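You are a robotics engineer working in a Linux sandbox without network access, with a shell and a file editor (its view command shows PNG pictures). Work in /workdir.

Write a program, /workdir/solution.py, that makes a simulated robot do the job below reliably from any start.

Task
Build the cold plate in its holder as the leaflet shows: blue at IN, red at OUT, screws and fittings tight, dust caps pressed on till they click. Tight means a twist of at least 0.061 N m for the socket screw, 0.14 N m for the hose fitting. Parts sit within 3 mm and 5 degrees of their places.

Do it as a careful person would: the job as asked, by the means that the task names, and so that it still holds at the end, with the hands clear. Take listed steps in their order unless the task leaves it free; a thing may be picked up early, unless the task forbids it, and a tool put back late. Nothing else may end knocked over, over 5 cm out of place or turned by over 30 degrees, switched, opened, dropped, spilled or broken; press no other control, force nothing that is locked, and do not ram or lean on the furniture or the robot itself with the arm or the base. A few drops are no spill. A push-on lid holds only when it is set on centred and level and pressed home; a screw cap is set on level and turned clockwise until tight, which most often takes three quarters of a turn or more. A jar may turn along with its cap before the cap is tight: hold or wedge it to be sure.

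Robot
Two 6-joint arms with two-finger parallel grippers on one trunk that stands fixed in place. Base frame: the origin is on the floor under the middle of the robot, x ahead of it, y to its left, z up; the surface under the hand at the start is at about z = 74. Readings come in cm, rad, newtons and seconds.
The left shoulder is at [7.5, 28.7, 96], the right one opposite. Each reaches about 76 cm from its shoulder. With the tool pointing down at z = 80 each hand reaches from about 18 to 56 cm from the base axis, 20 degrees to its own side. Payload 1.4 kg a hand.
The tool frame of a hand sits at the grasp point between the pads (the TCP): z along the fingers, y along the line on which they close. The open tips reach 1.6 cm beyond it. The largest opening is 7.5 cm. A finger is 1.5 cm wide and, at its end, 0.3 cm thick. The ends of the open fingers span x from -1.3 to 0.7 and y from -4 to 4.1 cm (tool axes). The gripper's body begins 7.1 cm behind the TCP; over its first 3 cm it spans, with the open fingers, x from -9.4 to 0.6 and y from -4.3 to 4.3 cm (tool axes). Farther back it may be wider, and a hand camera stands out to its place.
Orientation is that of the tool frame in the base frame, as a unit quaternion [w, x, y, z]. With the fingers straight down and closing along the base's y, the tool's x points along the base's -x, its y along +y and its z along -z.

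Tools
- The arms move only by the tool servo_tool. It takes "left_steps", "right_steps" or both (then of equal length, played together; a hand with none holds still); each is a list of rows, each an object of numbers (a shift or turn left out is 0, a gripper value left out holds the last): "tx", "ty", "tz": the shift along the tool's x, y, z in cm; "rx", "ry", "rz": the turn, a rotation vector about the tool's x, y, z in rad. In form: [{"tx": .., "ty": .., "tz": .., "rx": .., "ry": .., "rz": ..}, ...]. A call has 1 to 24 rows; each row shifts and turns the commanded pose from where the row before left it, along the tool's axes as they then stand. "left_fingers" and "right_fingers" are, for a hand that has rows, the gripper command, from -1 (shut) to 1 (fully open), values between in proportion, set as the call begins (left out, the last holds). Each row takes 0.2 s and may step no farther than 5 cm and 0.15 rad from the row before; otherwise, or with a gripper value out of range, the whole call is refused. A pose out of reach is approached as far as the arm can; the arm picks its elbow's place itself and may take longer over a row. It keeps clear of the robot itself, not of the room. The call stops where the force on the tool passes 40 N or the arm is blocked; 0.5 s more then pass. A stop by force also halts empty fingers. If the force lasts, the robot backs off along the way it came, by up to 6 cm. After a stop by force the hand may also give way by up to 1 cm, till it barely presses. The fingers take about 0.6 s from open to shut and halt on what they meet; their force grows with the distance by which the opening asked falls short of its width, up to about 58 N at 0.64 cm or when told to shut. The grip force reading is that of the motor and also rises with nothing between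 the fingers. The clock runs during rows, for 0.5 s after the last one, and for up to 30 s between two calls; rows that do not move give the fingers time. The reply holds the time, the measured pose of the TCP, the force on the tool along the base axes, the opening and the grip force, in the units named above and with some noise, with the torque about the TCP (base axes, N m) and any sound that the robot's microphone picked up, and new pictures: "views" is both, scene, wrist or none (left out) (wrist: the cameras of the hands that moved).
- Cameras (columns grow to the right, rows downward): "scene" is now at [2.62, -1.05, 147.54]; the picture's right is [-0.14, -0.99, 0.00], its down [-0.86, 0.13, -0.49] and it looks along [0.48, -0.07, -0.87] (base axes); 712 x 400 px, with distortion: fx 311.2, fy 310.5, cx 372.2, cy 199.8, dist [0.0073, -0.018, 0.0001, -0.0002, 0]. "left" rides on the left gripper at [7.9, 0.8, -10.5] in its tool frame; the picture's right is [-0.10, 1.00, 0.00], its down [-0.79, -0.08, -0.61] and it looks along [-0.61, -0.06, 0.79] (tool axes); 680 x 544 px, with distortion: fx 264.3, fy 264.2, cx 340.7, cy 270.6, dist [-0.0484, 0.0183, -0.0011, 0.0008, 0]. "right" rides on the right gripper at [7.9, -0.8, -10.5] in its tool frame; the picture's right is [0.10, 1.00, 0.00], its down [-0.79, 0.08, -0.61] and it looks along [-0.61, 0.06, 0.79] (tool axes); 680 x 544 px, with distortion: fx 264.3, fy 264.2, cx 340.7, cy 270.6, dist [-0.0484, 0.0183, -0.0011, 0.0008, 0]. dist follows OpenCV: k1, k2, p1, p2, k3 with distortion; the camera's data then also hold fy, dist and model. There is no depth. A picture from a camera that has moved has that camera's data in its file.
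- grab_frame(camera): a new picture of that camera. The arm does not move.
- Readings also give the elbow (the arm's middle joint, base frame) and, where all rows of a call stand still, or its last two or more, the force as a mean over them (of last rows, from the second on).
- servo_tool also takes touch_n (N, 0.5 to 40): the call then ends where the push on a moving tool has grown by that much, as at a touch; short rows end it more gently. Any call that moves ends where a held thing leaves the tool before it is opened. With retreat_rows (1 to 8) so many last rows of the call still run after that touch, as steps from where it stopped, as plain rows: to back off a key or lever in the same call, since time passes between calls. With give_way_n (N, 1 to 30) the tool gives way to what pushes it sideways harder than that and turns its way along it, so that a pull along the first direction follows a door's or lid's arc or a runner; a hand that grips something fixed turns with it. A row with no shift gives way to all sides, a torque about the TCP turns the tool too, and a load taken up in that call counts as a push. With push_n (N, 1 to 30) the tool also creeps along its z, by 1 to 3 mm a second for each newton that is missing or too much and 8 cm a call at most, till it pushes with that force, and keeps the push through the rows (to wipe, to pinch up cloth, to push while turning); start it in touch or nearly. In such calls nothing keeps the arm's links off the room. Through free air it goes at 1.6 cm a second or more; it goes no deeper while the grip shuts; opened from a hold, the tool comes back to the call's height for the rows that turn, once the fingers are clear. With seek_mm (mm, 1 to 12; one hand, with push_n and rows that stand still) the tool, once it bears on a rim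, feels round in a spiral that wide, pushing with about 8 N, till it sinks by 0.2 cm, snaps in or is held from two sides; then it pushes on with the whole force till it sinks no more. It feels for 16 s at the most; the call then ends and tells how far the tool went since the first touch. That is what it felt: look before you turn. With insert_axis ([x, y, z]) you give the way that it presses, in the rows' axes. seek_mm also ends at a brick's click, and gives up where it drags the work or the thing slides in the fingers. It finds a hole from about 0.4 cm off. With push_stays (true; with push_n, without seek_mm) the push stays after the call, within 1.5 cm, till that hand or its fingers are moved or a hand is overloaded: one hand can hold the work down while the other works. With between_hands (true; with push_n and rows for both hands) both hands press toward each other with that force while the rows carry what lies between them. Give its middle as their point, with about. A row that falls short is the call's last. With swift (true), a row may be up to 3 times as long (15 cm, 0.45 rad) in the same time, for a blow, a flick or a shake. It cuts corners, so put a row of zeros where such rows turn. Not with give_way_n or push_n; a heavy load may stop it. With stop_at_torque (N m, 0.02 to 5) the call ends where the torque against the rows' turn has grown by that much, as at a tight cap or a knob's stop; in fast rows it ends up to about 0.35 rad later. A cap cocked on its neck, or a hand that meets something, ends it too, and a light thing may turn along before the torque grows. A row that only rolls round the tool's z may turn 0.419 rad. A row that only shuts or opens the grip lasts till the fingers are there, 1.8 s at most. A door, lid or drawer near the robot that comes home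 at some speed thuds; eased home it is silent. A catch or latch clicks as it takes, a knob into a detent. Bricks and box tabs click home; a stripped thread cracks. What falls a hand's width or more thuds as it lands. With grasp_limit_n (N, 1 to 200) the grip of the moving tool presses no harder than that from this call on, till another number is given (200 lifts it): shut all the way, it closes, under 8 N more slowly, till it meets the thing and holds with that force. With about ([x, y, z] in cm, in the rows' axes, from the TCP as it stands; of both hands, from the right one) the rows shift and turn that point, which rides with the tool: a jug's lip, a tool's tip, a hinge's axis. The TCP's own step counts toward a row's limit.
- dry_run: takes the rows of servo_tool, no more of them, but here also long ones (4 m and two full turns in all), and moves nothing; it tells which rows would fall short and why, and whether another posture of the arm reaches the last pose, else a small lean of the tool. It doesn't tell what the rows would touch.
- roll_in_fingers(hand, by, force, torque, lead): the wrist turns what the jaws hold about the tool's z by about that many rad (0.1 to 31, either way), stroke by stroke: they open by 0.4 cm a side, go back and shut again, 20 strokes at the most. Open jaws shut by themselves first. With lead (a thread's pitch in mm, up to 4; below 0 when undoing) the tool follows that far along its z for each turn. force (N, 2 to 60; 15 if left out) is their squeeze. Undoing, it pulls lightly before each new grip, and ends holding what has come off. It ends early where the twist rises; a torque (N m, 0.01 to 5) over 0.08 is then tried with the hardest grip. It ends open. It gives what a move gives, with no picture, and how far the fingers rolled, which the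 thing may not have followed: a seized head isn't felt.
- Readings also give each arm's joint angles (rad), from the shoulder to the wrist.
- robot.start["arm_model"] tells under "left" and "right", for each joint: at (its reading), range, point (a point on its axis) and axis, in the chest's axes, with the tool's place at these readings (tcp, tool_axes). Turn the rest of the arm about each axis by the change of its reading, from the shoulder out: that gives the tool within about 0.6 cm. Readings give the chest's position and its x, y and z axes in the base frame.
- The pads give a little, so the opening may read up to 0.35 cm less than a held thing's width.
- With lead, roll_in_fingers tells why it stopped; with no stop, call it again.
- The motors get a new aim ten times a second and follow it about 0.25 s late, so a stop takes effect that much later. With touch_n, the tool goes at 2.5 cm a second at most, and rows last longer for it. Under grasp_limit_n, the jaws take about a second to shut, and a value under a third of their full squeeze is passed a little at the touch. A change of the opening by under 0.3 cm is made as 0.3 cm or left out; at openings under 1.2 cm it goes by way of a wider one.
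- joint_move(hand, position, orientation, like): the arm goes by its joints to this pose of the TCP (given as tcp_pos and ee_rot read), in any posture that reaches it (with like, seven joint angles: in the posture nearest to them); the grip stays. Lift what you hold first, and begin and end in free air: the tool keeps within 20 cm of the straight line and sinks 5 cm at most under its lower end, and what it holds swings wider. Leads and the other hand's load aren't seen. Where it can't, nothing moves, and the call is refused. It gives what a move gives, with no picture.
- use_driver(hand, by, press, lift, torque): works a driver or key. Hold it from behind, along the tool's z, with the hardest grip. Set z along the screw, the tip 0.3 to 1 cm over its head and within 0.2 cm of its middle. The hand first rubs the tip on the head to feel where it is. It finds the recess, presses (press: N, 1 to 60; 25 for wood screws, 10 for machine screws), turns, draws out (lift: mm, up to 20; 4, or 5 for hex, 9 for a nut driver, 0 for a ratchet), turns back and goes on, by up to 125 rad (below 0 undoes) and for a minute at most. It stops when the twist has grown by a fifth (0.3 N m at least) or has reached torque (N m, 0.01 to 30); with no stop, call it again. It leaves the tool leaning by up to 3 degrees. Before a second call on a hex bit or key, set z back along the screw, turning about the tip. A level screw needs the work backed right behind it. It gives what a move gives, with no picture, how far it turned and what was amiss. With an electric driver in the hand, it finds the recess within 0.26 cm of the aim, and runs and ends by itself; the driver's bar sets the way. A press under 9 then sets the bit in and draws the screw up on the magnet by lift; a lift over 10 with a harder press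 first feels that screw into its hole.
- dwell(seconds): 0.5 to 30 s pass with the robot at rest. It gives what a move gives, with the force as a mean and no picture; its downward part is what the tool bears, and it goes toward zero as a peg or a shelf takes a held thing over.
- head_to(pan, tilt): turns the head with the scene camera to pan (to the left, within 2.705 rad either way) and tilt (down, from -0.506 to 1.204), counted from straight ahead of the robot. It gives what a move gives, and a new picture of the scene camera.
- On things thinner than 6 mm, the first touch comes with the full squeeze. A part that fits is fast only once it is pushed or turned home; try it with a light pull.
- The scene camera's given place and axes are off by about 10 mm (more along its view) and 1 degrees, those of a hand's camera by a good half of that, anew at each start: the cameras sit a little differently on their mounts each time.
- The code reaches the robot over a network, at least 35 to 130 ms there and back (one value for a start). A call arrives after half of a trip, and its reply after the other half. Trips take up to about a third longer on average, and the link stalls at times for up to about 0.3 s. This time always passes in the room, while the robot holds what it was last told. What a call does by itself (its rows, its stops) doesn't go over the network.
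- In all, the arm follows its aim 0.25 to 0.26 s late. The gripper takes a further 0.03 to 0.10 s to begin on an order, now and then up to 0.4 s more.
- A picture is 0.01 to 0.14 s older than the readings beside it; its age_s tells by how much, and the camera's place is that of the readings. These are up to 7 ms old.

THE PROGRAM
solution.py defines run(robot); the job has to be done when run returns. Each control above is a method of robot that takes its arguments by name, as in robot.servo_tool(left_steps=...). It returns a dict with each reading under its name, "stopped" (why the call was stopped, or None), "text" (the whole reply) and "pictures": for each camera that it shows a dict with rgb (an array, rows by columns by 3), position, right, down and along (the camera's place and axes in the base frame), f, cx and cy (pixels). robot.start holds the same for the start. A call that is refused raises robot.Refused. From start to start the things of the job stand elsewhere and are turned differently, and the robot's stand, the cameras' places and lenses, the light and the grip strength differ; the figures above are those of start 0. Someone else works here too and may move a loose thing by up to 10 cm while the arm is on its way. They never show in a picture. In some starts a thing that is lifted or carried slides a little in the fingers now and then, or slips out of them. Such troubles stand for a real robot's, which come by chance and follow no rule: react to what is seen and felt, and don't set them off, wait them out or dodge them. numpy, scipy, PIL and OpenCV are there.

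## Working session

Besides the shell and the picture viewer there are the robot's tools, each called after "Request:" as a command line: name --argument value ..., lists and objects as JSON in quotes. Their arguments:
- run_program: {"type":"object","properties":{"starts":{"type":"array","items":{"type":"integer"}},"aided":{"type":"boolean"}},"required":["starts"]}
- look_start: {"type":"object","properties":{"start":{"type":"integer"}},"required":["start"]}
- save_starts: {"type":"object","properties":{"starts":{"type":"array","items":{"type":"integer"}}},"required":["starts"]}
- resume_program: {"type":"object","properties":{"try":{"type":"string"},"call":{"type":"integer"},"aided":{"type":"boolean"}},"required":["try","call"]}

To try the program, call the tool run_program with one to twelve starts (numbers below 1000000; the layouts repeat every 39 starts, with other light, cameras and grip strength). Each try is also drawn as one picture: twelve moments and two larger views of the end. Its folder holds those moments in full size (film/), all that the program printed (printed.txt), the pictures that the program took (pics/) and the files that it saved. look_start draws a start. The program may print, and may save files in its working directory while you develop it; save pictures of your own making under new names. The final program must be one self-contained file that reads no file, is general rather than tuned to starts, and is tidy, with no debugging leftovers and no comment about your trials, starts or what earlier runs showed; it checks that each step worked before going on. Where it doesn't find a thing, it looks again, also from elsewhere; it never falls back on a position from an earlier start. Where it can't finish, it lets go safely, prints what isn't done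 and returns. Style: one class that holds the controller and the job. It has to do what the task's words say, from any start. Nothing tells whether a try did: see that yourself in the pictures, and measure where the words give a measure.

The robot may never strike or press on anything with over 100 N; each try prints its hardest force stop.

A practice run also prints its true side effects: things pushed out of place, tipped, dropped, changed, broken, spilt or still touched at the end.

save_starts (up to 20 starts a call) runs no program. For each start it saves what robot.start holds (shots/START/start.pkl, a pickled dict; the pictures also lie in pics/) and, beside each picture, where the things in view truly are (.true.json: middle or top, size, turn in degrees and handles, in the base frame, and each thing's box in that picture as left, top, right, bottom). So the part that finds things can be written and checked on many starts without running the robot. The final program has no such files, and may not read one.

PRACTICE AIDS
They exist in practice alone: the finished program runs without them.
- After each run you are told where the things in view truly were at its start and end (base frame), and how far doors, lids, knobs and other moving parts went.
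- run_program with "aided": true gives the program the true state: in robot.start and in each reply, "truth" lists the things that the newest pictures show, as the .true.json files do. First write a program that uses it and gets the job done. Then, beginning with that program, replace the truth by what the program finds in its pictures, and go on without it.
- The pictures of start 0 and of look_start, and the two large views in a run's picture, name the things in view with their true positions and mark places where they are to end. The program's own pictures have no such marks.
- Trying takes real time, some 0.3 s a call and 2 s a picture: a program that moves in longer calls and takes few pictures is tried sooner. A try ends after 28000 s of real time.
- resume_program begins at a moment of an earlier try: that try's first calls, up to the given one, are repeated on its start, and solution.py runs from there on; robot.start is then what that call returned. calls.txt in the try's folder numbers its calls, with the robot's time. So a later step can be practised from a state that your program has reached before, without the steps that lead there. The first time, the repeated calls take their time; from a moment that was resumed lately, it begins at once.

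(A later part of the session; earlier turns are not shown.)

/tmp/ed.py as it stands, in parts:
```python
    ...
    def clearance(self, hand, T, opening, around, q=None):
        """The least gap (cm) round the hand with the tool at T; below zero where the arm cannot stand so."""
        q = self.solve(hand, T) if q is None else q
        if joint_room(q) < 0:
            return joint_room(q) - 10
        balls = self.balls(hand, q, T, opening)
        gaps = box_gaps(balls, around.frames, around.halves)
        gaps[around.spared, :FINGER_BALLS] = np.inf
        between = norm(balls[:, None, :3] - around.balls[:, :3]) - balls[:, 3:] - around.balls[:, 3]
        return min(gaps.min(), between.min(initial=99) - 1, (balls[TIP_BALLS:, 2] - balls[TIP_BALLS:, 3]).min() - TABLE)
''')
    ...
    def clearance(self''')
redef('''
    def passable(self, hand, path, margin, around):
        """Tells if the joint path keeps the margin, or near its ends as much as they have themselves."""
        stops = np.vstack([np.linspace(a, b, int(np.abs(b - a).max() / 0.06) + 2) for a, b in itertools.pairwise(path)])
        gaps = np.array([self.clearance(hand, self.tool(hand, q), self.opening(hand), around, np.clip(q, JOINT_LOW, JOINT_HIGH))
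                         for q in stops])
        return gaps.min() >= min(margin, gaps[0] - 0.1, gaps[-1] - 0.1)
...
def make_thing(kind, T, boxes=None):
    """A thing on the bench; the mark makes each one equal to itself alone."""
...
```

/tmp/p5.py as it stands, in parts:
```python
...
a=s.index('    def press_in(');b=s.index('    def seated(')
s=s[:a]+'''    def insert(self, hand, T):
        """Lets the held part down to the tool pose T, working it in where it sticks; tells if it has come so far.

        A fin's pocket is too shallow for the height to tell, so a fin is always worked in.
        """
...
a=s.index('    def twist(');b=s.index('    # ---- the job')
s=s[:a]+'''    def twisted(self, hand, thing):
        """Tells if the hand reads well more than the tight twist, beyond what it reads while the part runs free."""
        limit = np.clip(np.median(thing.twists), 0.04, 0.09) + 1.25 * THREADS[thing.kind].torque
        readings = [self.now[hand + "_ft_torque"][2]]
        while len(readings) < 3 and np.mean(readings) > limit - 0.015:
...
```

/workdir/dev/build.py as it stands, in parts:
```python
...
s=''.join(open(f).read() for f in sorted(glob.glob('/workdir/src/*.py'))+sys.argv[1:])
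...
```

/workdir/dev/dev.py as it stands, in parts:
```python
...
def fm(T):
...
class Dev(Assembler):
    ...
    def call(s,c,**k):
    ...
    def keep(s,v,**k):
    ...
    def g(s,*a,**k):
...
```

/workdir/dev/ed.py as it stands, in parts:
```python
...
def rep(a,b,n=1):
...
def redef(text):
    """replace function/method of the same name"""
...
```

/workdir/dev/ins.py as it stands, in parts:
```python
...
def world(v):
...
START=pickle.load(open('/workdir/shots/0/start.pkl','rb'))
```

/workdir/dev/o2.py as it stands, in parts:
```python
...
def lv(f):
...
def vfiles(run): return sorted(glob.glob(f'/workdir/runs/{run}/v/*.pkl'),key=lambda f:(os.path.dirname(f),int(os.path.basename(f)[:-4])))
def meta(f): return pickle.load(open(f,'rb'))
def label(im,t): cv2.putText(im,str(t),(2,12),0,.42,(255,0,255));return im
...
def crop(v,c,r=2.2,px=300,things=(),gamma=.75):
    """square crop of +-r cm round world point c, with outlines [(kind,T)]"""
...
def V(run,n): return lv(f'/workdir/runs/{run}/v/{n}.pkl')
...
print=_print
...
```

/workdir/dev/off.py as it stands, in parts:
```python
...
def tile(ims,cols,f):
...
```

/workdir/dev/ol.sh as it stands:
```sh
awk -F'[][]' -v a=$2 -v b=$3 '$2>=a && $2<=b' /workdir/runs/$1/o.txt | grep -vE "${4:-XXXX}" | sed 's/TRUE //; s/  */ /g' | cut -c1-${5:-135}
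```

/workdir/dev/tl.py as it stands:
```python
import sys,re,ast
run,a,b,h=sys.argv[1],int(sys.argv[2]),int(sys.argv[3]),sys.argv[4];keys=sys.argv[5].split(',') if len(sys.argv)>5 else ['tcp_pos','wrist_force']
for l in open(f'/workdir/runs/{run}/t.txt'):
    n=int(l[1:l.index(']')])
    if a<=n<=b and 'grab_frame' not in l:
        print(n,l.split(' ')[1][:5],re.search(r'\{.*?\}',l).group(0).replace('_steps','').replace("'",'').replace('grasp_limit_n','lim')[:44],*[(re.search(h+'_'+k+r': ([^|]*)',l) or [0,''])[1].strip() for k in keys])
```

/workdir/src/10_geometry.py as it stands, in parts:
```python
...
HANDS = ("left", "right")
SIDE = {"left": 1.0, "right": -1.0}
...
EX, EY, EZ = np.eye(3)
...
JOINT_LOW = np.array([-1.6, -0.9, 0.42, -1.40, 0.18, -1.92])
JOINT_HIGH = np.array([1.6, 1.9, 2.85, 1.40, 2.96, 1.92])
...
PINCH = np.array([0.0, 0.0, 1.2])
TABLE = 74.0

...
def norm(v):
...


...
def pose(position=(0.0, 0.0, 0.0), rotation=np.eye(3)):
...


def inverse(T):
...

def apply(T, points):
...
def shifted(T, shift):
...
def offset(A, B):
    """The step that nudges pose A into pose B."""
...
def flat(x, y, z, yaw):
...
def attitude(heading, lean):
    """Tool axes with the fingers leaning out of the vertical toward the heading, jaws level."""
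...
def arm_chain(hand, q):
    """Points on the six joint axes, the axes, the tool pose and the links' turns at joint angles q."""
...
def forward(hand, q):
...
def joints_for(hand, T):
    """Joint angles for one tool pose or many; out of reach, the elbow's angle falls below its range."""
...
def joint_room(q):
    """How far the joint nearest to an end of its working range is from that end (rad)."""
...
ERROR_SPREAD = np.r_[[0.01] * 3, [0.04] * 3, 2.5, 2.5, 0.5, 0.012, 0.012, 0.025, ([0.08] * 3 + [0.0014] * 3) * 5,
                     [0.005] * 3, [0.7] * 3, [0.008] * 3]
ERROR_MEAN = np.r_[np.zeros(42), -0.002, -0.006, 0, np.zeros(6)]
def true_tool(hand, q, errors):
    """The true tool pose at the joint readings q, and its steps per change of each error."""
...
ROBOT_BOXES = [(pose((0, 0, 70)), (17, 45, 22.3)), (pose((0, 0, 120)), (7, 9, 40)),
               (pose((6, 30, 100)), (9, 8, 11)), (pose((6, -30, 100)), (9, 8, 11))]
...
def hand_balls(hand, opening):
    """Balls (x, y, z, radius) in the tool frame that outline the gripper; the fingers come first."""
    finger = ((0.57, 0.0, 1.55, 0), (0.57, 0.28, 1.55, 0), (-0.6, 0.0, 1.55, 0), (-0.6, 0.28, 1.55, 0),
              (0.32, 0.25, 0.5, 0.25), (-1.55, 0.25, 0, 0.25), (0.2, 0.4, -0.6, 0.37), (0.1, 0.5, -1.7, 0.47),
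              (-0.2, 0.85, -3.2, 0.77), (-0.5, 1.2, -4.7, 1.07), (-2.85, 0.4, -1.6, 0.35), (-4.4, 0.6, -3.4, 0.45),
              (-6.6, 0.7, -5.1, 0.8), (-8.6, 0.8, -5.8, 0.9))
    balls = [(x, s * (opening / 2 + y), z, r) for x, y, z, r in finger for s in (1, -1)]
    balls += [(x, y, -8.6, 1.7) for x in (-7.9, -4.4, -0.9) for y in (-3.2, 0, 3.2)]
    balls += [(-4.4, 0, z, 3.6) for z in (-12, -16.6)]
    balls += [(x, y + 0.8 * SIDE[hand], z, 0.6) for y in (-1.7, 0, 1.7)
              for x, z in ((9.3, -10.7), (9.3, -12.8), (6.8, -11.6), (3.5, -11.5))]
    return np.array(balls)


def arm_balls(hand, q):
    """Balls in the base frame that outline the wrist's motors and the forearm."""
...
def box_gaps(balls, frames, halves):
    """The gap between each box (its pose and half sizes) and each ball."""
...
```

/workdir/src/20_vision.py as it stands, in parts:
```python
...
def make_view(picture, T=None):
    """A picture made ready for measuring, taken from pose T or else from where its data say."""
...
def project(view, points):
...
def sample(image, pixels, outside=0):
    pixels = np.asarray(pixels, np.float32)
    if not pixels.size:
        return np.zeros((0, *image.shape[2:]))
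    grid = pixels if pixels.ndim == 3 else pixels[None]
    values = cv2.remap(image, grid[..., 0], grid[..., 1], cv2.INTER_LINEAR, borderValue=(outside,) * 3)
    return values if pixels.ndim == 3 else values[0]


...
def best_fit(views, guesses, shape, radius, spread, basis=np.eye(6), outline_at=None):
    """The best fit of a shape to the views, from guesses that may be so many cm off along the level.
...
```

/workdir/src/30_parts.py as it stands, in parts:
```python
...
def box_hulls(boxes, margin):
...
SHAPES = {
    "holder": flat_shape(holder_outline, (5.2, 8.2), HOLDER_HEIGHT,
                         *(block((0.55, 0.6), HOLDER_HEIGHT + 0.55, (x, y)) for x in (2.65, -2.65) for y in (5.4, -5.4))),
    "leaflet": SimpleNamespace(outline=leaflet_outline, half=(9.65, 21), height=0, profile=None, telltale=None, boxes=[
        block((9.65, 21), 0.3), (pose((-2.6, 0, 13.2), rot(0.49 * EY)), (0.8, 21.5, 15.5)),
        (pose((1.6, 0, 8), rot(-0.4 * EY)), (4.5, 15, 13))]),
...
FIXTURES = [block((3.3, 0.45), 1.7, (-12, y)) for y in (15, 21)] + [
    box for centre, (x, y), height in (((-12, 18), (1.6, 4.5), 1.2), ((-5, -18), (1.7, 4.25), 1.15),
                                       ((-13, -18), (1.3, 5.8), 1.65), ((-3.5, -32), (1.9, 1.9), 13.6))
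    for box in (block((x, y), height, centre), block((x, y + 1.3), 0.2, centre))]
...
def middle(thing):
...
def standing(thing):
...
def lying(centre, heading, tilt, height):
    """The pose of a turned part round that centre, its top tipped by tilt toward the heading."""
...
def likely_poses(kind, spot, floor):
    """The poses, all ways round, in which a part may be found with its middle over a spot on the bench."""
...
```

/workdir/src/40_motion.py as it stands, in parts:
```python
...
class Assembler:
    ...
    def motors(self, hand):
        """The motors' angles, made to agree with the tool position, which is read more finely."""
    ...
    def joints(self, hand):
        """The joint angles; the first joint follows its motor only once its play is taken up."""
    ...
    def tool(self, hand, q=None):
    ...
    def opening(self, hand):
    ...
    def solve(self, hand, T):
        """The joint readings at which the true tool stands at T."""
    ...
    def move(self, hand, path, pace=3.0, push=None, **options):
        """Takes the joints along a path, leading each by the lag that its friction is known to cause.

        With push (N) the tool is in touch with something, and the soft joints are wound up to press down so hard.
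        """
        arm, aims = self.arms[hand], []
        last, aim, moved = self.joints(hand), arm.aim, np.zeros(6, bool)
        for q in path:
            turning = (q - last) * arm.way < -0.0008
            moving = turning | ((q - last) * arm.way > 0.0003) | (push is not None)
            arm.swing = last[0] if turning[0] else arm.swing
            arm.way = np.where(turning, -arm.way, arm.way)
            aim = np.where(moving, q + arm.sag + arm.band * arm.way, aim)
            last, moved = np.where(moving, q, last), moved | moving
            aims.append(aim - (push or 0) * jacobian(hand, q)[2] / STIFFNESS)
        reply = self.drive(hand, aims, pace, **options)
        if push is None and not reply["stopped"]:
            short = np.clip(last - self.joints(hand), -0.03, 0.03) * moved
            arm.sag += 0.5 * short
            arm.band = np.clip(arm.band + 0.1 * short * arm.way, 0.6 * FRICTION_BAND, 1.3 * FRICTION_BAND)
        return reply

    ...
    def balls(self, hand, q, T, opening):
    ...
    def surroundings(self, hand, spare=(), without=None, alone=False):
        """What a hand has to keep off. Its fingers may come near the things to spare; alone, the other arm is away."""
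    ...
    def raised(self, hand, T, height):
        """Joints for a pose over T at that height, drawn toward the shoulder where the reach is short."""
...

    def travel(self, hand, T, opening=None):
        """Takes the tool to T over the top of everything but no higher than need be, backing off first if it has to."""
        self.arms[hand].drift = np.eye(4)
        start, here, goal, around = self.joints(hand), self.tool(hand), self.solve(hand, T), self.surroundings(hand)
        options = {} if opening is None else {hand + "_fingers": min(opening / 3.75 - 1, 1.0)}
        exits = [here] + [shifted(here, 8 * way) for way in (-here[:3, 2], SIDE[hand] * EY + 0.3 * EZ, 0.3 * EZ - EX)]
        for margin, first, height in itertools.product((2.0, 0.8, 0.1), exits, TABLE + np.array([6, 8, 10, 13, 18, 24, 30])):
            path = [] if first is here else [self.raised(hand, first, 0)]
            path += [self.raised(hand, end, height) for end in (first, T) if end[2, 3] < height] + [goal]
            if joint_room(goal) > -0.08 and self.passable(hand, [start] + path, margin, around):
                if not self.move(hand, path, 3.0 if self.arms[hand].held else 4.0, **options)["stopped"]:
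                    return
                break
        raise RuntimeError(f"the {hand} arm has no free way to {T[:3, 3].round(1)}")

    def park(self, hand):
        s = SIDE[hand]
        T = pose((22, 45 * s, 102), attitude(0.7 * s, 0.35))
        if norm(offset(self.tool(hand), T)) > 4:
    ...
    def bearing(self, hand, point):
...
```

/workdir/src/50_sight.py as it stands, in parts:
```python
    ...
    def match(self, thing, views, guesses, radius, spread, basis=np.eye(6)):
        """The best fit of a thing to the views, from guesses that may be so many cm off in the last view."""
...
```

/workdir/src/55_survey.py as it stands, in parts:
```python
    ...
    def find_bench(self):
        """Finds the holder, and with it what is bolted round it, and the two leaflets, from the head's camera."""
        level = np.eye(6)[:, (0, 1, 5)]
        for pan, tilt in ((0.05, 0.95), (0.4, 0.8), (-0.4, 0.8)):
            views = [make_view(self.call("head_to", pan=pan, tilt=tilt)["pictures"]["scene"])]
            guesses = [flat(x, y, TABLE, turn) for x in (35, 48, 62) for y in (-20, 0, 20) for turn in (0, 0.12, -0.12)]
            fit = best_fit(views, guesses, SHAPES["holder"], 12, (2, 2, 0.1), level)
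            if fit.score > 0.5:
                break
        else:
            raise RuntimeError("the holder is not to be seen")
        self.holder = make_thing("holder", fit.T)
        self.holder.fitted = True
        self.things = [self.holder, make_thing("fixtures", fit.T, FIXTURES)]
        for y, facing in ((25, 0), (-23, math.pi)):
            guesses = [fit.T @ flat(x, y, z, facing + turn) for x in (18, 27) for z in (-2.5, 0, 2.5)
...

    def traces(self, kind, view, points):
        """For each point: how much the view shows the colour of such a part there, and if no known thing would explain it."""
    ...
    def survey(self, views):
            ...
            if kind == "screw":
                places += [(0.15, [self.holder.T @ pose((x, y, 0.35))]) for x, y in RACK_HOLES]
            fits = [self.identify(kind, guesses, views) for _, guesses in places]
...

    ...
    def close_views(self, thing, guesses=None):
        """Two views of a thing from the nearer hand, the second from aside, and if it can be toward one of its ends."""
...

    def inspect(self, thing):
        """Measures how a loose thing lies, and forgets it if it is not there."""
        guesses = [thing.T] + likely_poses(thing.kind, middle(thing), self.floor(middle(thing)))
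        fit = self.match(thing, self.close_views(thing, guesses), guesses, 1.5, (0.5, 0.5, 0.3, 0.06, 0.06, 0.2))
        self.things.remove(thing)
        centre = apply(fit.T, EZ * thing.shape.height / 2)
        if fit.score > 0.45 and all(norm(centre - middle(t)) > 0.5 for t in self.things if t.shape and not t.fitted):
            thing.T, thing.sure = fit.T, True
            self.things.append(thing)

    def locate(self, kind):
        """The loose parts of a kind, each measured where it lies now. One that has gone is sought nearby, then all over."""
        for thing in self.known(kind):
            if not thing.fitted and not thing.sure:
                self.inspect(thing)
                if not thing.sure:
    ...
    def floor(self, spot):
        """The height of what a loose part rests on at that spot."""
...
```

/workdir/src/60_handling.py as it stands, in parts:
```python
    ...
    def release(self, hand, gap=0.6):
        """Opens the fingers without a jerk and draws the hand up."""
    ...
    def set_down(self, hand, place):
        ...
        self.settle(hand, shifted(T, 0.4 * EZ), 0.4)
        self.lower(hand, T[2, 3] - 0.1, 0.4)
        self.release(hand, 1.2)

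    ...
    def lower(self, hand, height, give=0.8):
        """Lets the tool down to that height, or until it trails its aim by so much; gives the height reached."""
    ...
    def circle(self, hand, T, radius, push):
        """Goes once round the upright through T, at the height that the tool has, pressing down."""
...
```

View /tmp/a.png

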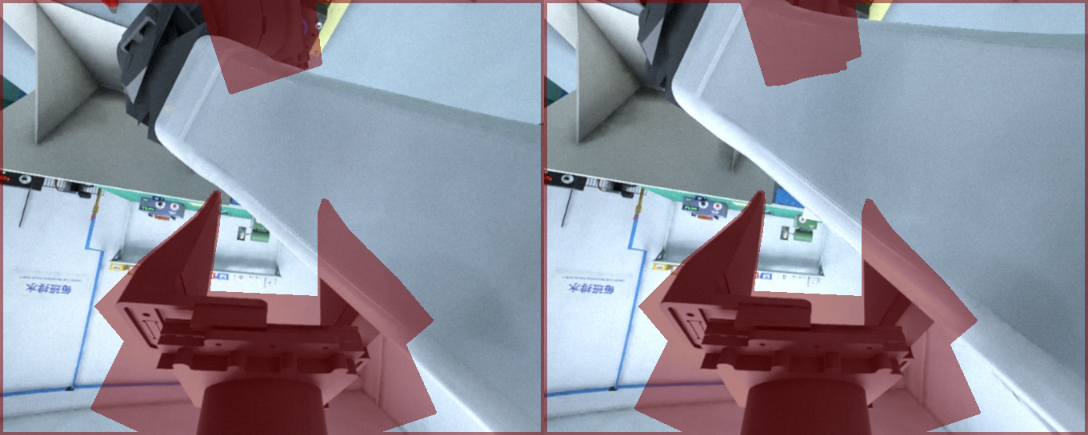

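```bash
cd /workdir; cat > dev/e15.py <<'E'

def main(s):
    rng=np.random.default_rng(0);out=[];RB=np.array([b[0] for b in ROBOT_BOXES]),np.array([b[1] for b in ROBOT_BOXES])
    def B_(h,q):
        loc=hand_balls(h,7.5);p=arm_chain(h,q)[0];return np.vstack([np.c_[apply(forward(h,q),loc[:,:3]),loc[:,3]],arm_balls(h,q),np.r_[p[2],5]])
    h='right';home=joints_for(h,pose((30,-35,108),attitude(0,.3)));s.move(h,[home],4)
    for i,ql in enumerate(([.71,1.1,.946,1.04,2.3,-1.6],[.6,.6,1.6,.9,1.57,0],[.5,.75,1.6,.2,1.2,.8])):
        s.move('left',[np.array(ql)],4)
        s.keep(make_view(s.call('head_to',pan=.3,tilt=1.0)['pictures']['scene']),hand='scene',ql=s.motors('left'))
        s.move(h,[np.array([.3,.3,1.2,1.1,2.5,-1.0])],4);s.keep(make_view(s.call('grab_frame',camera=h)['pictures'][h]),hand=h,ql=s.motors('left'))
        s.move(h,[home],4);n=0
        while n<200:
            p=(rng.uniform(25,55),rng.uniform(-25,15),rng.uniform(82,112));q=joints_for(h,pose(p,attitude(s.bearing(h,p)+rng.uniform(-1.3,1.3),rng.uniform(-.5,.9))))
            if joint_room(q)<0: continue
            A,B=B_(h,q),B_('left',s.motors('left'));g=(norm(A[:,None,:3]-B[:,:3])-A[:,3:]-B[:,3]).min()
            if box_gaps(A,*RB).min()<1 or not -2<g<8: continue
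            n+=1;via=q-[.25,0,0,0,0,0];path=list(np.linspace(s.arms[h].aim,via,5))+list(np.linspace(via,q,4)[1:])
            rows=[dict(zip(("tx","ty","tz","rx","ry","rz"),offset(np.eye(4),inverse(forward(h,a))@forward(h,b)).tolist())) for a,b in itertools.pairwise(path)]
            out.append((s.motors('left'),np.array(path),s.robot.dry_run(right_steps=rows)['text']))
        pickle.dump(out,open('dry.pkl','wb'))
E
python dev/build.py dev/dev.py dev/e15.py | tail -1
```

```text
built 1891 lines
```

Request:
run_program --starts '[80]' --aided true

```text
start 80: the program ran to its end; ended at 85 s after 616 calls; force stops 0; side effects: none; picture: runs/042_start80/film.png
truly, at the start (base frame, cm): copper base plate middle [42.0, 26.3, 74.9], turned 132.0 degrees; skived fin insert middle [31.1, 7.6, 74.6], turned 50.0 degrees; skived fin insert middle [45.7, -19.4, 74.6], turned -176.0 degrees; fibre gasket middle [31.5, 26.0, 75.8], turned -90.0 degrees; manifold block middle [31.0, 42.3, 74.8], turned 34.0 degrees; socket screw middle [34.1, 0.0, 74.3], turned 169.0 degrees; socket screw middle [25.6, 9.3, 74.3], turned 48.0 degrees; socket screw middle [27.5, 1.8, 74.3], turned -169.0 degrees; socket screw middle [41.4, -17.5, 74.3], turned -174.0 degrees; hose fitting middle [38.5, -7.6, 76.3], turned -90.0 degrees; dust cap middle [61.4, 10.2, 74.7], turned 97.0 degrees; hose fitting middle [42.3, -9.4, 75.1], turned 132.0 degrees; dust cap middle [50.2, -9.7, 74.7], turned -48.0 degrees; hex driver middle [40.1, -24.1, 80.9], turned -90.0 degrees; cold plate leaflet middle [64.3, 35.9, 87.3], turned -84.0 degrees
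truly, at the end (base frame, cm): copper base plate middle [42.0, 26.3, 74.9], turned 132.0 degrees; skived fin insert middle [31.1, 7.6, 74.6], turned 50.0 degrees; skived fin insert middle [45.7, -19.4, 74.6], turned -176.0 degrees; fibre gasket middle [31.5, 26.0, 75.8], turned -90.0 degrees; manifold block middle [31.0, 42.3, 74.8], turned 34.0 degrees; socket screw middle [34.1, 0.0, 74.3], turned 169.0 degrees; socket screw middle [25.6, 9.3, 74.3], turned 48.0 degrees; socket screw middle [27.5, 1.8, 74.3], turned -169.0 degrees; socket screw middle [41.4, -17.5, 74.3], turned -174.0 degrees; hose fitting middle [38.5, -7.6, 76.3], turned -90.0 degrees; dust cap middle [61.4, 10.2, 74.7], turned 97.0 degrees; hose fitting middle [42.3, -9.4, 75.1], turned 132.0 degrees; dust cap middle [50.2, -9.7, 74.7], turned -48.0 degrees; hex driver middle [40.1, -24.1, 80.9], turned -90.0 degrees; fansink leaflet middle [65.6, -15.0, 87.3], turned 90.0 degrees; cold plate leaflet middle [64.3, 35.9, 87.3], turned -84.0 degrees
```

```bash
cd /workdir && cat > /tmp/q.py <<'E'
exec(open('/workdir/dev/o2.py').read())
import re,collections
ims=[]
for f in vfiles('042_start80')[:4]:
    v=lv(f);im=v.rgb[...,::-1].copy();p=arm_chain('left',v.ql)[0]
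    for b in arm_balls('left',v.ql):
        z=(b[:3]-v.T[:3,3])@v.T[:3,2]
        if z>2:cv2.circle(im,tuple(int(x) for x in project(v,b[:3])),int(b[3]*v.f[0]/z),(0,255,0),1)
    cv2.polylines(im,[project(v,p[2:]).astype(np.int32)],False,(0,0,255),1)
    ims.append(cv2.resize(im[:,:500] if v.hand=='scene' else im,(625,500)))
tile(ims,2,'/tmp/a.png')
D=pickle.load(open('runs/042_start80/dry.pkl','rb'))
print(collections.Counter((re.search(r'\(row \d+: ([^;]*)',t) or [0,t])[1] for a,b,t in D).most_common(6))
E
python /tmp/q.py
```

```text
[('every row is in reach', 469), ('the arm would meet the other arm', 131)]
```

View /tmp/a.png

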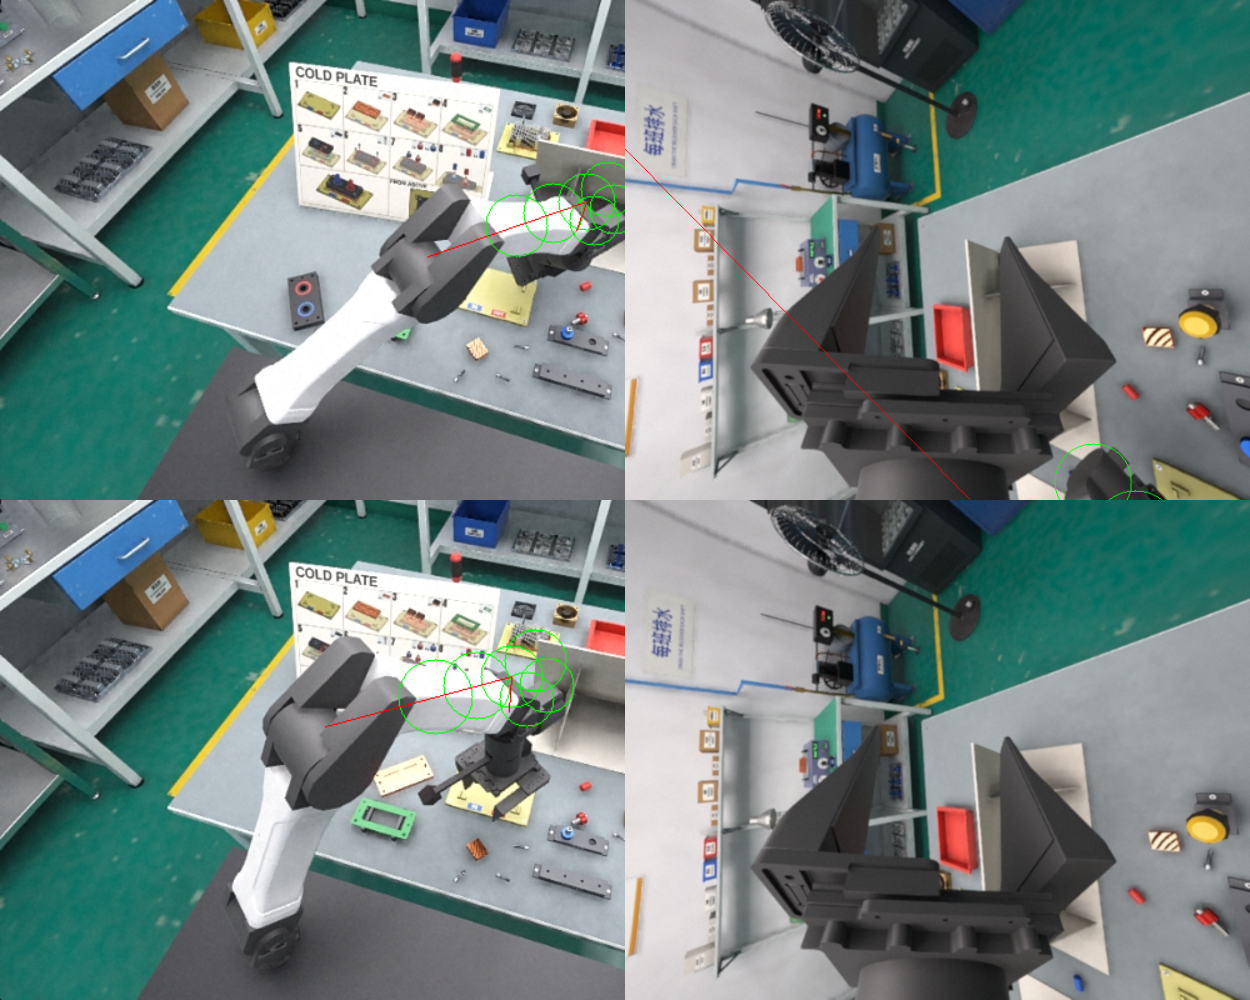

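```bash
cd /workdir && cat > /tmp/e.py <<'E'
exec(open('/workdir/dev/ed.py').read())
redef('''
def arm_balls(hand, q):
    """Balls in the base frame that outline the wrist's motors, the forearm and the elbow."""
    points, axes, _, frames = arm_chain(hand, q)
    outward = SIDE[hand] * axes[4]
    centres = [points[4] + 3.5 * outward, points[4] + 7.5 * outward, points[3] + 4 * outward]
    centres += [points[3] - back * frames[3][:, 0] for back in (0, 4.5, 9, 13.5, 18.5)] + [points[2]]
    return np.c_[centres, [4.0] * 7 + [5.5] * 2]
''')
E
python /tmp/e.py; cat > /tmp/q.py <<'E'
exec(open('/workdir/dev/o2.py').read())
import re
D=pickle.load(open('runs/042_start80/dry.pkl','rb'));R=[]
def B_(h,q):
    loc=hand_balls(h,7.5);return np.vstack([np.c_[apply(forward(h,q),loc[:,:3]),loc[:,3]],arm_balls(h,q)])
for ql,path,t in D:
    B=B_('left',ql);G=[]
    for q in np.vstack([np.linspace(a,b,4) for a,b in itertools.pairwise(path)]):
        A=B_('right',q);g=norm(A[:,None,:3]-B[:,:3])-A[:,3:]-B[:,3];G.append((g.min(),*np.unravel_index(g.argmin(),g.shape)))
    R.append((*min(G),'other' in t))
for a in range(-3,7): print(a,sum(a<=r[0]<a+1 and r[3] for r in R),'/',sum(a<=r[0]<a+1 for r in R),end='; ')
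print([(round(float(r[0]),1),int(r[1]),int(r[2])) for r in sorted(R,key=lambda r:-r[0]) if r[3]][:20])
E
python /tmp/q.py
```

```text
-3 22 / 22; -2 46 / 65; -1 27 / 60; 0 9 / 60; 1 0 / 51; 2 2 / 51; 3 0 / 58; 4 0 / 54; 5 0 / 64; 6 0 / 45; [(2.6, 26, 58), (2.0, 26, 53), (1.0, 10, 54), (1.0, 26, 54), (0.6, 22, 54), (0.5, 26, 58), (0.4, 26, 58), (0.4, 27, 52), (0.2, 10, 55), (0.2, 26, 54), (0.1, 28, 53), (-0.0, 26, 52), (-0.1, 18, 52), (-0.2, 27, 55), (-0.3, 24, 58), (-0.3, 27, 52), (-0.4, 52, 53), (-0.4, 26, 58), (-0.4, 52, 57), (-0.5, 52, 58)]
```

```bash
cd /workdir && cat > /tmp/e.py <<'E'
exec(open('/workdir/dev/ed.py').read())
rep("(-8.6, 0.8, -5.8, 0.9))","(-8.2, 1.0, -6.6, 1.7))")
rep("between.min(initial=99) - 1,","between.min(initial=99) - 1.5,")
rep("            arm.sag += 0.5 * short\n","            arm.sag = np.clip(arm.sag + 0.5 * short, -0.045, 0.045)\n")
rep("""        self.lower(hand, T[2, 3] - 0.1, 0.4)
        self.release(hand, 1.2)""","""        if self.lower(hand, T[2, 3] - 0.1, 0.4) > T[2, 3] + 2:
            raise RuntimeError("the hand does not get down to the table")
        self.release(hand, 1.2)""")
rep("        return np.zeros((0, *image.shape[2:]))","        return np.zeros(pixels.shape[:-1] + image.shape[2:])")
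rep("places += [(0.15, [self.holder.T","places += [(0.25, [self.holder.T")
redef('''
    def inspect(self, thing):
        """Measures how a loose thing lies, and forgets it if it is not there."""
        guesses = [thing.T] + likely_poses(thing.kind, middle(thing), self.floor(middle(thing)))
        views = self.close_views(thing, guesses)
        fit = self.match(thing, views, guesses, 1.5, (0.5, 0.5, 0.3, 0.06, 0.06, 0.2))
        self.things.remove(thing)
        seen = make_thing(thing.kind, fit.T)
        if views and thing.kind == "screw" and not standing(seen) and self.floor(middle(seen)) == TABLE:
            body = apply(fit.T, np.vstack(box_hulls(thing.boxes, 0)))
            fit.score *= min(5 * max(np.mean(np.multiply(*self.traces("screw", view, body))) for view in views), 1.4)
        if fit.score > 0.45 and all(norm(middle(seen) - middle(t)) > 0.7 for t in self.things if t.shape and not t.fitted):
            thing.T, thing.sure = fit.T, True
            self.things.append(thing)
''')
E
python /tmp/e.py; python - <<'E'
import glob,pickle,numpy as np
S=[a.sag for f in glob.glob('/workdir/runs/04*/ck*.pkl')+glob.glob('/workdir/runs/039*/ck*.pkl') for a in pickle.load(open(f,'rb'))['arms'].values()]
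print(np.round(np.percentile(S,[0,5,95,100],axis=0)*1000))
E
bash dev/ol.sh 040_start107 50 80 XX 170; python dev/tl.py 040_start107 73 80 right tcp_pos,wrist_force,"joint angles"
```

```text
[[-23. -39. -74. -41. -19. -19.]
 [ -8. -16. -21. -25.  -8.  -8.]
 [  7.  12.  28.  16.   4.   9.]
 [ 31.  58.  37.  58.  47.  24.]]
[57] inspect gasket True 0.93 s0.0 (32.64,16.07,75.80|y90.4 t0.5@71) d[ 0.33 -1.02 -1.03] y-90.0 t0 z[75.7, 75.9]
[61] inspect manifold True 0.65 s0.0 (44.97,30.36,74.46|y-121.9 t2.2@-154) d[ 0.81 0.59 -4.55] y-122.0 t0 z[74.0, 75.6]
[65] inspect base True 0.96 s0.0 (41.50,16.34,74.27|y87.7 t0.6@56) d[-0.26 -1.45 2.57] y87.0 t0 z[74.0, 75.7]
[69] inspect fin True 0.85 s0.0 (50.68,17.02,74.12|y173.7 t1.1@120) d[ 0.97 -1.07 -1.5 ] y-6.0 t0 z[74.0, 75.3]
[73] inspect fin True 0.75 s0.0 (31.97,3.83,74.12|y131.7 t1.0@176) d[ 2.55 0.35 -1.46] y131.0 t0 z[74.0, 75.3]
[77] inspect blue fitting True 0.73 s0.0 (46.63,-0.75,76.38|y-76.5 t113.6@104) d[ 0.61 -0.55 0.59] y-166.0 t114 z[74.1, 77.5]
[79] STOPPED stopped in row 15 (right hand): the force on the tool passed its limit at 42 N (the readings are from after the stop); the commanded pose is now the measured
[79] PRINT Stopped because the right arm has no free way to [ 47.3 -20.2 78.6]. Not done: base, fins, gasket, manifold, screws, fittings, dust caps.
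[80] END ['base', 'fins', 'gasket', 'manifold', 'screws', 'fittings', 'dust caps']
74 servo {left: 6, left_fingers: 1.0} [20.54, -44.32, 101.57] [1.1, -0.4, 1.1] [-0.763, -0.354, 0.0, 1.963, 1.234, 1.585, -0.019]
76 servo {left: 19, left_fingers: 1.0} [20.53, -44.31, 101.56] [1.9, -0.5, -0.1] [-0.763, -0.354, 0.0, 1.963, 1.234, 1.585, -0.019]
78 servo {left: 20} [20.52, -44.31, 101.54] [0.8, 0.1, 0.4] [-0.763, -0.356, 0.0, 1.965, 1.234, 1.585, -0.019]
79 servo {right: 15, right_fingers: 1.0} [42.8, -29.76, 88.04] [-0.1, -0.1, 0.3] [0.068, 0.726, 0.0, 1.267, 1.344, 1.901, 0.831]
80 servo {right: 10} [20.87, -43.28, 98.96] [1.4, -0.4, 2.0] [-0.78, -0.384, 0.0, 2.086, 1.147, 1.517, 0.024]
```

```bash
cd /workdir && python - <<'E'
exec(open('/workdir/dev/ed.py').read())
rep("-0.045, 0.045)","-0.07, 0.07)")
E
head -4 runs/040_start107/o.txt | cut -c1-330; grep -o "hex driver[^;]*" runs/040_start107/*.txt | head; cat > /tmp/q.py <<'E'
exec(open('/workdir/dev/o2.py').read())
ims=[]
for f in vfiles('040_start107'):
    m=meta(f)
    if m['hand']!='right':continue
    H=m['things'][0][1];c=apply(H,(-3.5,-32,7));v=lv(f);u=project(v,c)
    if 30<u[0]<650 and 30<u[1]<500:
        for t in m['truth']:
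            if 'driver' in t['name']:print(m['n'],t,c)
        im=v.rgb[...,::-1].copy()
        for p in project(v,apply(H,np.vstack(box_hulls(FIXTURES[-2:-1],0))[[0,4,20,24,100,104,120,124]])):cv2.circle(im,tuple(int(x) for x in p),2,(0,255,0),-1)
        ims.append(label(im,m['n']))
tile(ims[-2:],2,'/tmp/a.png')
E
python /tmp/q.py | tail -2
```

```text
[3] bench ['(44.74,-1.99,74.00|y0.2 t0.0@0)', '(70.45,24.78,74.00|y-6.7 t0.0@0)', '(67.17,-24.14,74.00|y-179.3 t0.0@0)'] -12.4 -0.1 0.0 0.0 0.0 -0.2
[19] calibrate left 9
[44] calibrate right 9
[57] inspect gasket True 0.93 s0.0 (32.64,16.07,75.80|y90.4 t0.5@71) TRUE d[ 0.33 -1.02 -1.03] y-90.0 t0 z[75.7, 75.9]
50 {'name': 'hex driver', 'centre': [40.1, -34.1, 80.9], 'size': [3.2, 2.8, 13.0], 'yaw': -90.0, 'tilt': 2, 'foot_top_z': [74.4, 87.5]} [ 41.34 -34.    81.  ]
52 {'name': 'hex driver', 'centre': [40.1, -34.1, 80.9], 'size': [3.2, 2.8, 13.0], 'yaw': -90.0, 'tilt': 2, 'foot_top_z': [74.4, 87.5]} [ 41.34 -34.    81.  ]
```

View /tmp/a.png

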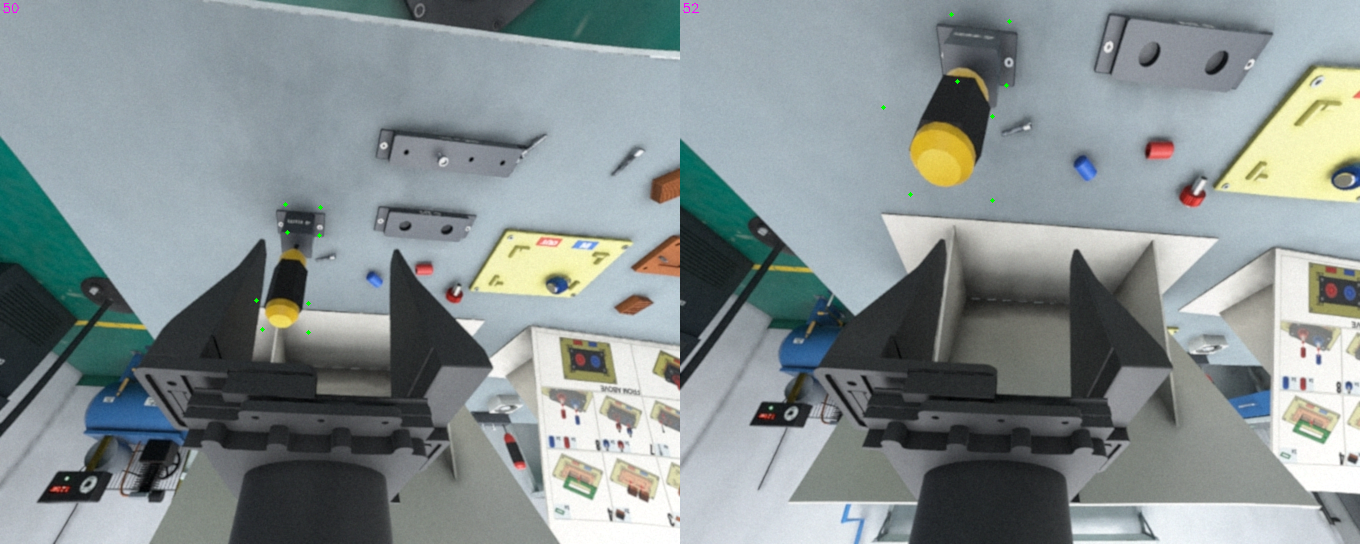

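```bash
cd /workdir && cat > /tmp/q.py <<'E'
exec(open('/workdir/dev/ins.py').read())
import ast
run='040_start107';vs=[meta(f) for f in vfiles(run)];s=world(V(run,77))
for h in HANDS:
    e=ERROR_MEAN.copy()
    for _ in range(3):
        A=[];b=[]
        for m in vs:
            if m['hand']==h and (19<m['n']<28 or 44<m['n']<53):
                T,J=true_tool(h,m['q'],e);W=np.array([100]*3+[2000]*3);A.append(J*W[:,None]);b.append(offset(T,m['tool'])*W)
        A=np.vstack(A);b=np.hstack(b);e=e+np.linalg.solve(A.T@A+np.diag(ERROR_SPREAD**-2.),A.T@b+(ERROR_MEAN-e)/ERROR_SPREAD**2)
    s.arms[h].errors=e;print(e[:9])
def at(n):
    for l in open(f'runs/{run}/t.txt'):
        if l.startswith(f'[{n}]'):
            for k,x in re.findall(r'\| ((?:left|right)_[^:]*): ([^|]*)',l): s.now[k]=ast.literal_eval(x.strip())
at(79);qs=s.motors('right');at(78);s.things.append(make_thing('red fitting',lying((51.5,-13,75),0,1.57,3.2)))
def mv(h,path,*a,**k):
    ar=s.surroundings(h);path=[s.joints(h)]+path;print(np.array(path))
    for q in list(np.vstack([np.linspace(a,b,12) for a,b in itertools.pairwise(path)]))[6:]+[qs]:
        B=s.balls(h,q,s.tool(h,q),7.5);g=box_gaps(B,ar.frames,ar.halves);i,j=np.unravel_index(g.argmin(),g.shape);print(fm(s.tool(h,q)),round(g.min(),1),j,B[j],ar.frames[i][:3,3],round(norm(q-qs),2))
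    return {'stopped':None}
s.move=mv;s.travel('right',pose((47.3,-20.2,78.6),s.tool('right',s.motors('right')+(qs-s.motors('right'))*1.25)[:3,:3]))
E
python /tmp/q.py; cat runs/040_start107/calls.txt | tail -3 | cut -c1-300
```

```text
[ 0.    0.01  0.    0.03  0.05 -0.01  1.69 -0.51 -0.1 ]
[-0.    0.01 -0.   -0.05 -0.03 -0.04  0.11 -0.15  0.11]
[[-0.76 -0.36  1.96  1.23  1.59 -0.02]
 [ 0.31  1.12  0.89  1.4   1.97  1.08]
 [ 0.31  1.18  0.83  1.46  1.97  1.08]]
(41.10,-37.64,95.53|y139.4 t167.8@-89) 4.3 59 [ 19.52 -32.56 119.82   5.5 ] [  6.11 -30.15 100.11] 0.47
(43.68,-34.65,92.96|y139.7 t165.9@-97) 3.9 0 [ 45.66 -31.92  90.63   0.  ] [ 41.34 -34.    80.8 ] 0.27
(45.74,-31.26,90.04|y140.2 t163.5@-102) 1.8 1 [ 42.79 -34.04  89.4    0.  ] [ 41.34 -34.    80.8 ] 0.12
(47.18,-27.59,86.79|y140.8 t160.7@-103) -1.2 52 [ 59.25 -24.08 101.73   4.  ] [ 69.77 -24.11  87.2 ] 0.23
(47.91,-23.78,83.26|y141.8 t157.6@-103) -1.1 52 [ 59.92 -18.63  97.67   4.  ] [ 69.77 -24.11  87.2 ] 0.43
(47.91,-19.95,79.50|y143.0 t154.5@-101) -0.2 53 [ 57.97 -13.65 101.37   4.  ] [ 69.77 -24.11  87.2 ] 0.65
(47.91,-19.95,79.50|y143.0 t154.5@-101) -0.2 53 [ 57.97 -13.65 101.37   4.  ] [ 69.77 -24.11  87.2 ] 0.65
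(47.86,-19.97,79.42|y143.0 t154.3@-102) -0.3 53 [ 58.03 -13.63 101.23   4.  ] [ 69.77 -24.11  87.2 ] 0.66
(47.80,-19.99,79.33|y143.1 t154.2@-102) -0.4 53 [ 58.08 -13.62 101.08   4.  ] [ 69.77 -24.11  87.2 ] 0.66
(47.75,-20.01,79.25|y143.1 t154.0@-103) -0.5 53 [ 58.14 -13.6  100.93   4.  ] [ 69.77 -24.11  87.2 ] 0.67
(47.70,-20.03,79.16|y143.2 t153.9@-103) -0.5 53 [ 58.2  -13.59 100.79   4.  ] [ 69.77 -24.11  87.2 ] 0.68
(47.64,-20.05,79.08|y143.2 t153.7@-104) -0.6 53 [ 58.25 -13.57 100.64   4.  ] [ 69.77 -24.11  87.2 ] 0.69
(47.58,-20.08,79.00|y143.2 t153.5@-104) -0.7 53 [ 58.31 -13.56 100.49   4.  ] [ 69.77 -24.11  87.2 ] 0.69
(47.53,-20.10,78.91|y143.3 t153.4@-105) -0.7 53 [ 58.36 -13.54 100.34   4.  ] [ 69.77 -24.11  87.2 ] 0.7
(47.47,-20.12,78.83|y143.3 t153.2@-105) -0.8 53 [ 58.42 -13.53 100.19   4.  ] [ 69.77 -24.11  87.2 ] 0.71
(47.41,-20.14,78.75|y143.4 t153.0@-106) -0.8 53 [ 58.47 -13.51 100.04   4.  ] [ 69.77 -24.11  87.2 ] 0.72
(47.36,-20.16,78.67|y143.4 t152.9@-106) -0.8 53 [ 58.52 -13.5   99.89   4.  ] [ 69.77 -24.11  87.2 ] 0.73
(47.30,-20.19,78.59|y143.4 t152.7@-107) -0.8 53 [ 58.57 -13.49  99.74   4.  ] [ 69.77 -24.11  87.2 ] 0.73
(43.93,-29.78,88.08|y140.9 t160.1@-110) 0.1 1 [ 40.96 -32.58  87.75   0.  ] [ 41.34 -34.    80.8 ] 0.0
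78 125.6 s servo_tool
79 129.5 s servo_tool
80 132.1 s servo_tool
```

```bash
cd /workdir && cat > /tmp/e.py <<'E'
exec(open('/workdir/dev/ed.py').read())
redef('''
    def passable(self, hand, path, around):
        """By how much hand and load fall short of a safe margin along the joint path; near its ends less will do."""
        arm = self.arms[hand]

        def gap(q):
            T = self.tool(hand, q)
            least = self.clearance(hand, T, self.opening(hand), around, np.clip(q, JOINT_LOW, JOINT_HIGH))
            if not arm.held:
                return least
            load = apply(T @ arm.grasp, np.vstack(box_hulls(arm.held.boxes, 0)))
            return min(least, load[:, 2].min() - TABLE, box_gaps(np.c_[load, np.zeros(len(load))], around.frames, around.halves).min())
        probes = np.vstack([np.linspace(a, b, int(np.abs(b - a).max() / 0.05) + 2) for a, b in itertools.pairwise(path)])
        gaps, way = np.array([gap(q) for q in probes]), np.r_[0, np.cumsum(norm(np.diff(probes, axis=0)))]
        margins = np.minimum(gaps[0] + 6 * way, gaps[-1] + 6 * (way[-1] - way)) - 0.2
        return np.max(np.minimum(margins, 4) - gaps) if gaps.min() > min(margins.min(), 0.1) else np.inf
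''')
rep("def passable(","def risk(")
redef('''
    def travel(self, hand, T, opening=None):
        """Takes the tool to T over the top of everything but no higher than need be, backing off first if it has to."""
        arm = self.arms[hand]
        arm.drift = np.eye(4)
        start, here, goal, around = self.joints(hand), self.tool(hand), self.solve(hand, T), self.surroundings(hand)
        exits = [here] + [shifted(here, 8 * way) for way in (-here[:3, 2], SIDE[hand] * EY + 0.3 * EZ, 0.3 * EZ - EX)]
        least, best = np.inf, None
        for first, height in itertools.product(exits, TABLE + np.array([6, 9, 13, 18, 24, 30])):
            path = [] if first is here else [self.raised(hand, first, 0)]
            path += [self.raised(hand, end, height) for end in (first, T) if end[2, 3] < height] + [goal]
            if least > 0.3 and (risk := self.risk(hand, [start] + path, around)) < least - 0.3:
                least, best = risk, path
        options = {} if opening is None else {hand + "_fingers": min(opening / 3.75 - 1, 1.0)}
        pace = 2.0 if least > 1 else 3.0 if arm.held else 4.0
        if joint_room(goal) < -0.08 or best is None or self.move(hand, best, pace, **options)["stopped"]:
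            raise RuntimeError(f"the {hand} arm has no free way to {T[:3, 3].round(1)}")
''')
rep("""            guesses = [flat(x, y, TABLE, turn) for x in (35, 48, 62) for y in (-20, 0, 20) for turn in (0, 0.12, -0.12)]
            fit = best_fit(views, guesses, SHAPES["holder"], 12, (2, 2, 0.1), level)
            if fit.score > 0.5:""","""            fits = [best_fit(views, [flat(x, y, TABLE, turn) for turn in (0, 0.1, -0.1)], SHAPES["holder"], 7, (2, 2, 0.1), level)
                    for x in (36, 47, 58) for y in (-18, -6, 6, 18)]
            fit = max(fits, key=lambda fit: fit.score - (fit.T[0, 3] > REACH))
            if fit.score > 0.5:""")
rep("TABLE = 74.0","TABLE, REACH = 74.0, 66.0")
E
python /tmp/e.py; ls runs/040_start103/pics | head -5; cat > /tmp/q.py <<'E'
exec(open('/workdir/dev/ins.py').read())
import json
from PIL import Image
for d in sorted(glob.glob('runs/040*')+glob.glob('runs/038*')):
    f=sorted(glob.glob(d+'/pics/*scene.png'));f=f[1] if len(f)>1 else f[0];p=json.load(open(f[:-3]+'json'));p['rgb']=np.array(Image.open(f).convert('RGB'))
    CUR=s=Dev(SimpleNamespace(start=START));s.say=lambda *a:None;s.call=lambda *a,**k:{'pictures':{'scene':p}};t=time.time()
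    try: s.find_bench();print(d[-8:],*[fm(t.T).replace(',74.00','').replace(' t0.0@0','') for t in s.things if t.shape],round(time.time()-t,1))
    except RuntimeError as e: print(d,e)
E
python /tmp/q.py
```

```text
000_left.json
000_left.png
000_right.json
000_right.png
000_scene.json
_start41 (42.59,7.74|y-0.5) (64.36,35.23|y5.8) (64.78,-15.08|y179.4) 1.8
_start42 (38.07,-3.61|y0.1) (57.98,25.91|y-8.0) (60.08,-26.65|y179.3) 1.9
_start45 (39.13,-4.29|y1.2) (65.12,22.48|y-3.0) (61.36,-25.82|y-178.2) 2.0
_start49 (52.99,3.61|y0.4) (79.02,28.78|y4.6) (74.53,-18.41|y179.2) 1.8
_start54 (49.02,-3.01|y0.7) (78.79,21.17|y-6.7) (72.30,-27.41|y179.2) 1.9
_start55 (54.58,8.81|y0.7) (81.52,34.03|y-4.3) (77.31,-13.36|y-179.7) 1.7
_start59 (42.52,14.83|y0.5) (71.12,37.58|y-3.7) (64.82,-7.12|y-179.3) 1.8
_start62 (48.37,6.72|y-0.8) (71.59,28.58|y0.3) (69.93,-16.31|y179.1) 1.4
_start64 (53.86,-1.83|y0.8) (82.88,22.48|y-2.6) (76.46,-23.80|y-179.0) 1.8
_start68 (44.31,-1.64|y-0.0) (69.81,24.47|y-7.2) (66.07,-23.72|y179.5) 1.9
_start72 (51.48,-6.77|y-0.2) (80.02,16.45|y-7.0) (73.36,-29.68|y179.3) 1.6
_start75 (60.03,12.32|y0.3) (86.09,36.97|y-15.2) (81.92,-10.57|y-179.4) 1.6
runs/040_start103 the holder is not to be seen
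start106 (52.65,4.60|y-0.8) (78.63,28.25|y-0.9) (74.63,-18.56|y178.8) 1.8
start107 (44.73,-1.99|y0.2) (70.45,24.78|y-6.7) (67.17,-24.14|y-179.3) 1.8
start115 (52.47,3.76|y0.6) (77.07,31.26|y-6.4) (74.46,-18.63|y-179.5) 1.7
_start78 (49.90,-3.04|y-1.5) (76.40,21.29|y-7.5) (71.57,-26.65|y177.8) 1.8
_start80 (40.72,8.79|y-0.3) (61.00,36.21|y5.7) (61.74,-12.99|y179.7) 2.0
_start81 (38.21,-1.95|y-0.7) (59.11,28.45|y-9.8) (59.79,-24.86|y178.9) 2.1
_start86 (56.09,6.80|y-1.3) (76.09,29.86|y2.3) (78.54,-15.93|y179.5) 1.6
_start88 (54.19,2.18|y0.4) (80.99,27.89|y4.5) (76.76,-20.95|y179.4) 1.8
_start89 (54.17,2.47|y-1.0) (80.43,25.53|y-4.3) (75.73,-19.67|y179.4) 1.8
```

```bash
cd /workdir && cat > /tmp/q.py <<'E'
exec(open('/workdir/dev/ins.py').read())
import json
from PIL import Image
ims=[]
for d in sorted(glob.glob('runs/040*')+glob.glob('runs/038*')):
    f=sorted(glob.glob(d+'/pics/*scene.png'));f=f[1] if len(f)>1 else f[0];p=json.load(open(f[:-3]+'json'));p['rgb']=np.array(Image.open(f).convert('RGB'))
    v=make_view(p);v.rgb=p['rgb'];level=np.eye(6)[:,(0,1,5)]
    fits=sorted([best_fit([v],[flat(x,y,TABLE,t) for t in (0,.1,-.1)],SHAPES['holder'],7,(2,2,.1),level) for x in (36,47,58) for y in (-18,-6,6,18)],key=lambda f:-f.score)
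    o=[f for f in fits if norm(f.T[:2,3]-fits[0].T[:2,3])>2]
    print(d[-3:],round(fits[0].score,2),round(o[0].score,2),end='; ')
    if d[-3:] in('103','t64'): ims.append(crop(v,fits[0].T[:3,3],16,550,[('holder',fits[0].T)]))
tile(ims,2,'/tmp/a.png')
E
python /tmp/q.py
```

```text
t41 0.75 0.41; t42 0.79 0.48; t45 0.82 0.44; t49 0.77 0.42; t54 0.62 0.36; t55 0.73 0.29; t59 0.8 0.42; t62 0.83 0.44; t64 0.87 0.33; t68 0.88 0.43; t72 0.88 0.4; t75 0.85 0.33; 103 0.44 0.36; 106 0.81 0.35; 107 0.86 0.42; 115 0.8 0.36; t78 0.83 0.38; t80 0.59 0.43; t81 0.84 0.47; t86 0.75 0.42; t88 0.81 0.31; t89 0.69 0.29; 
```

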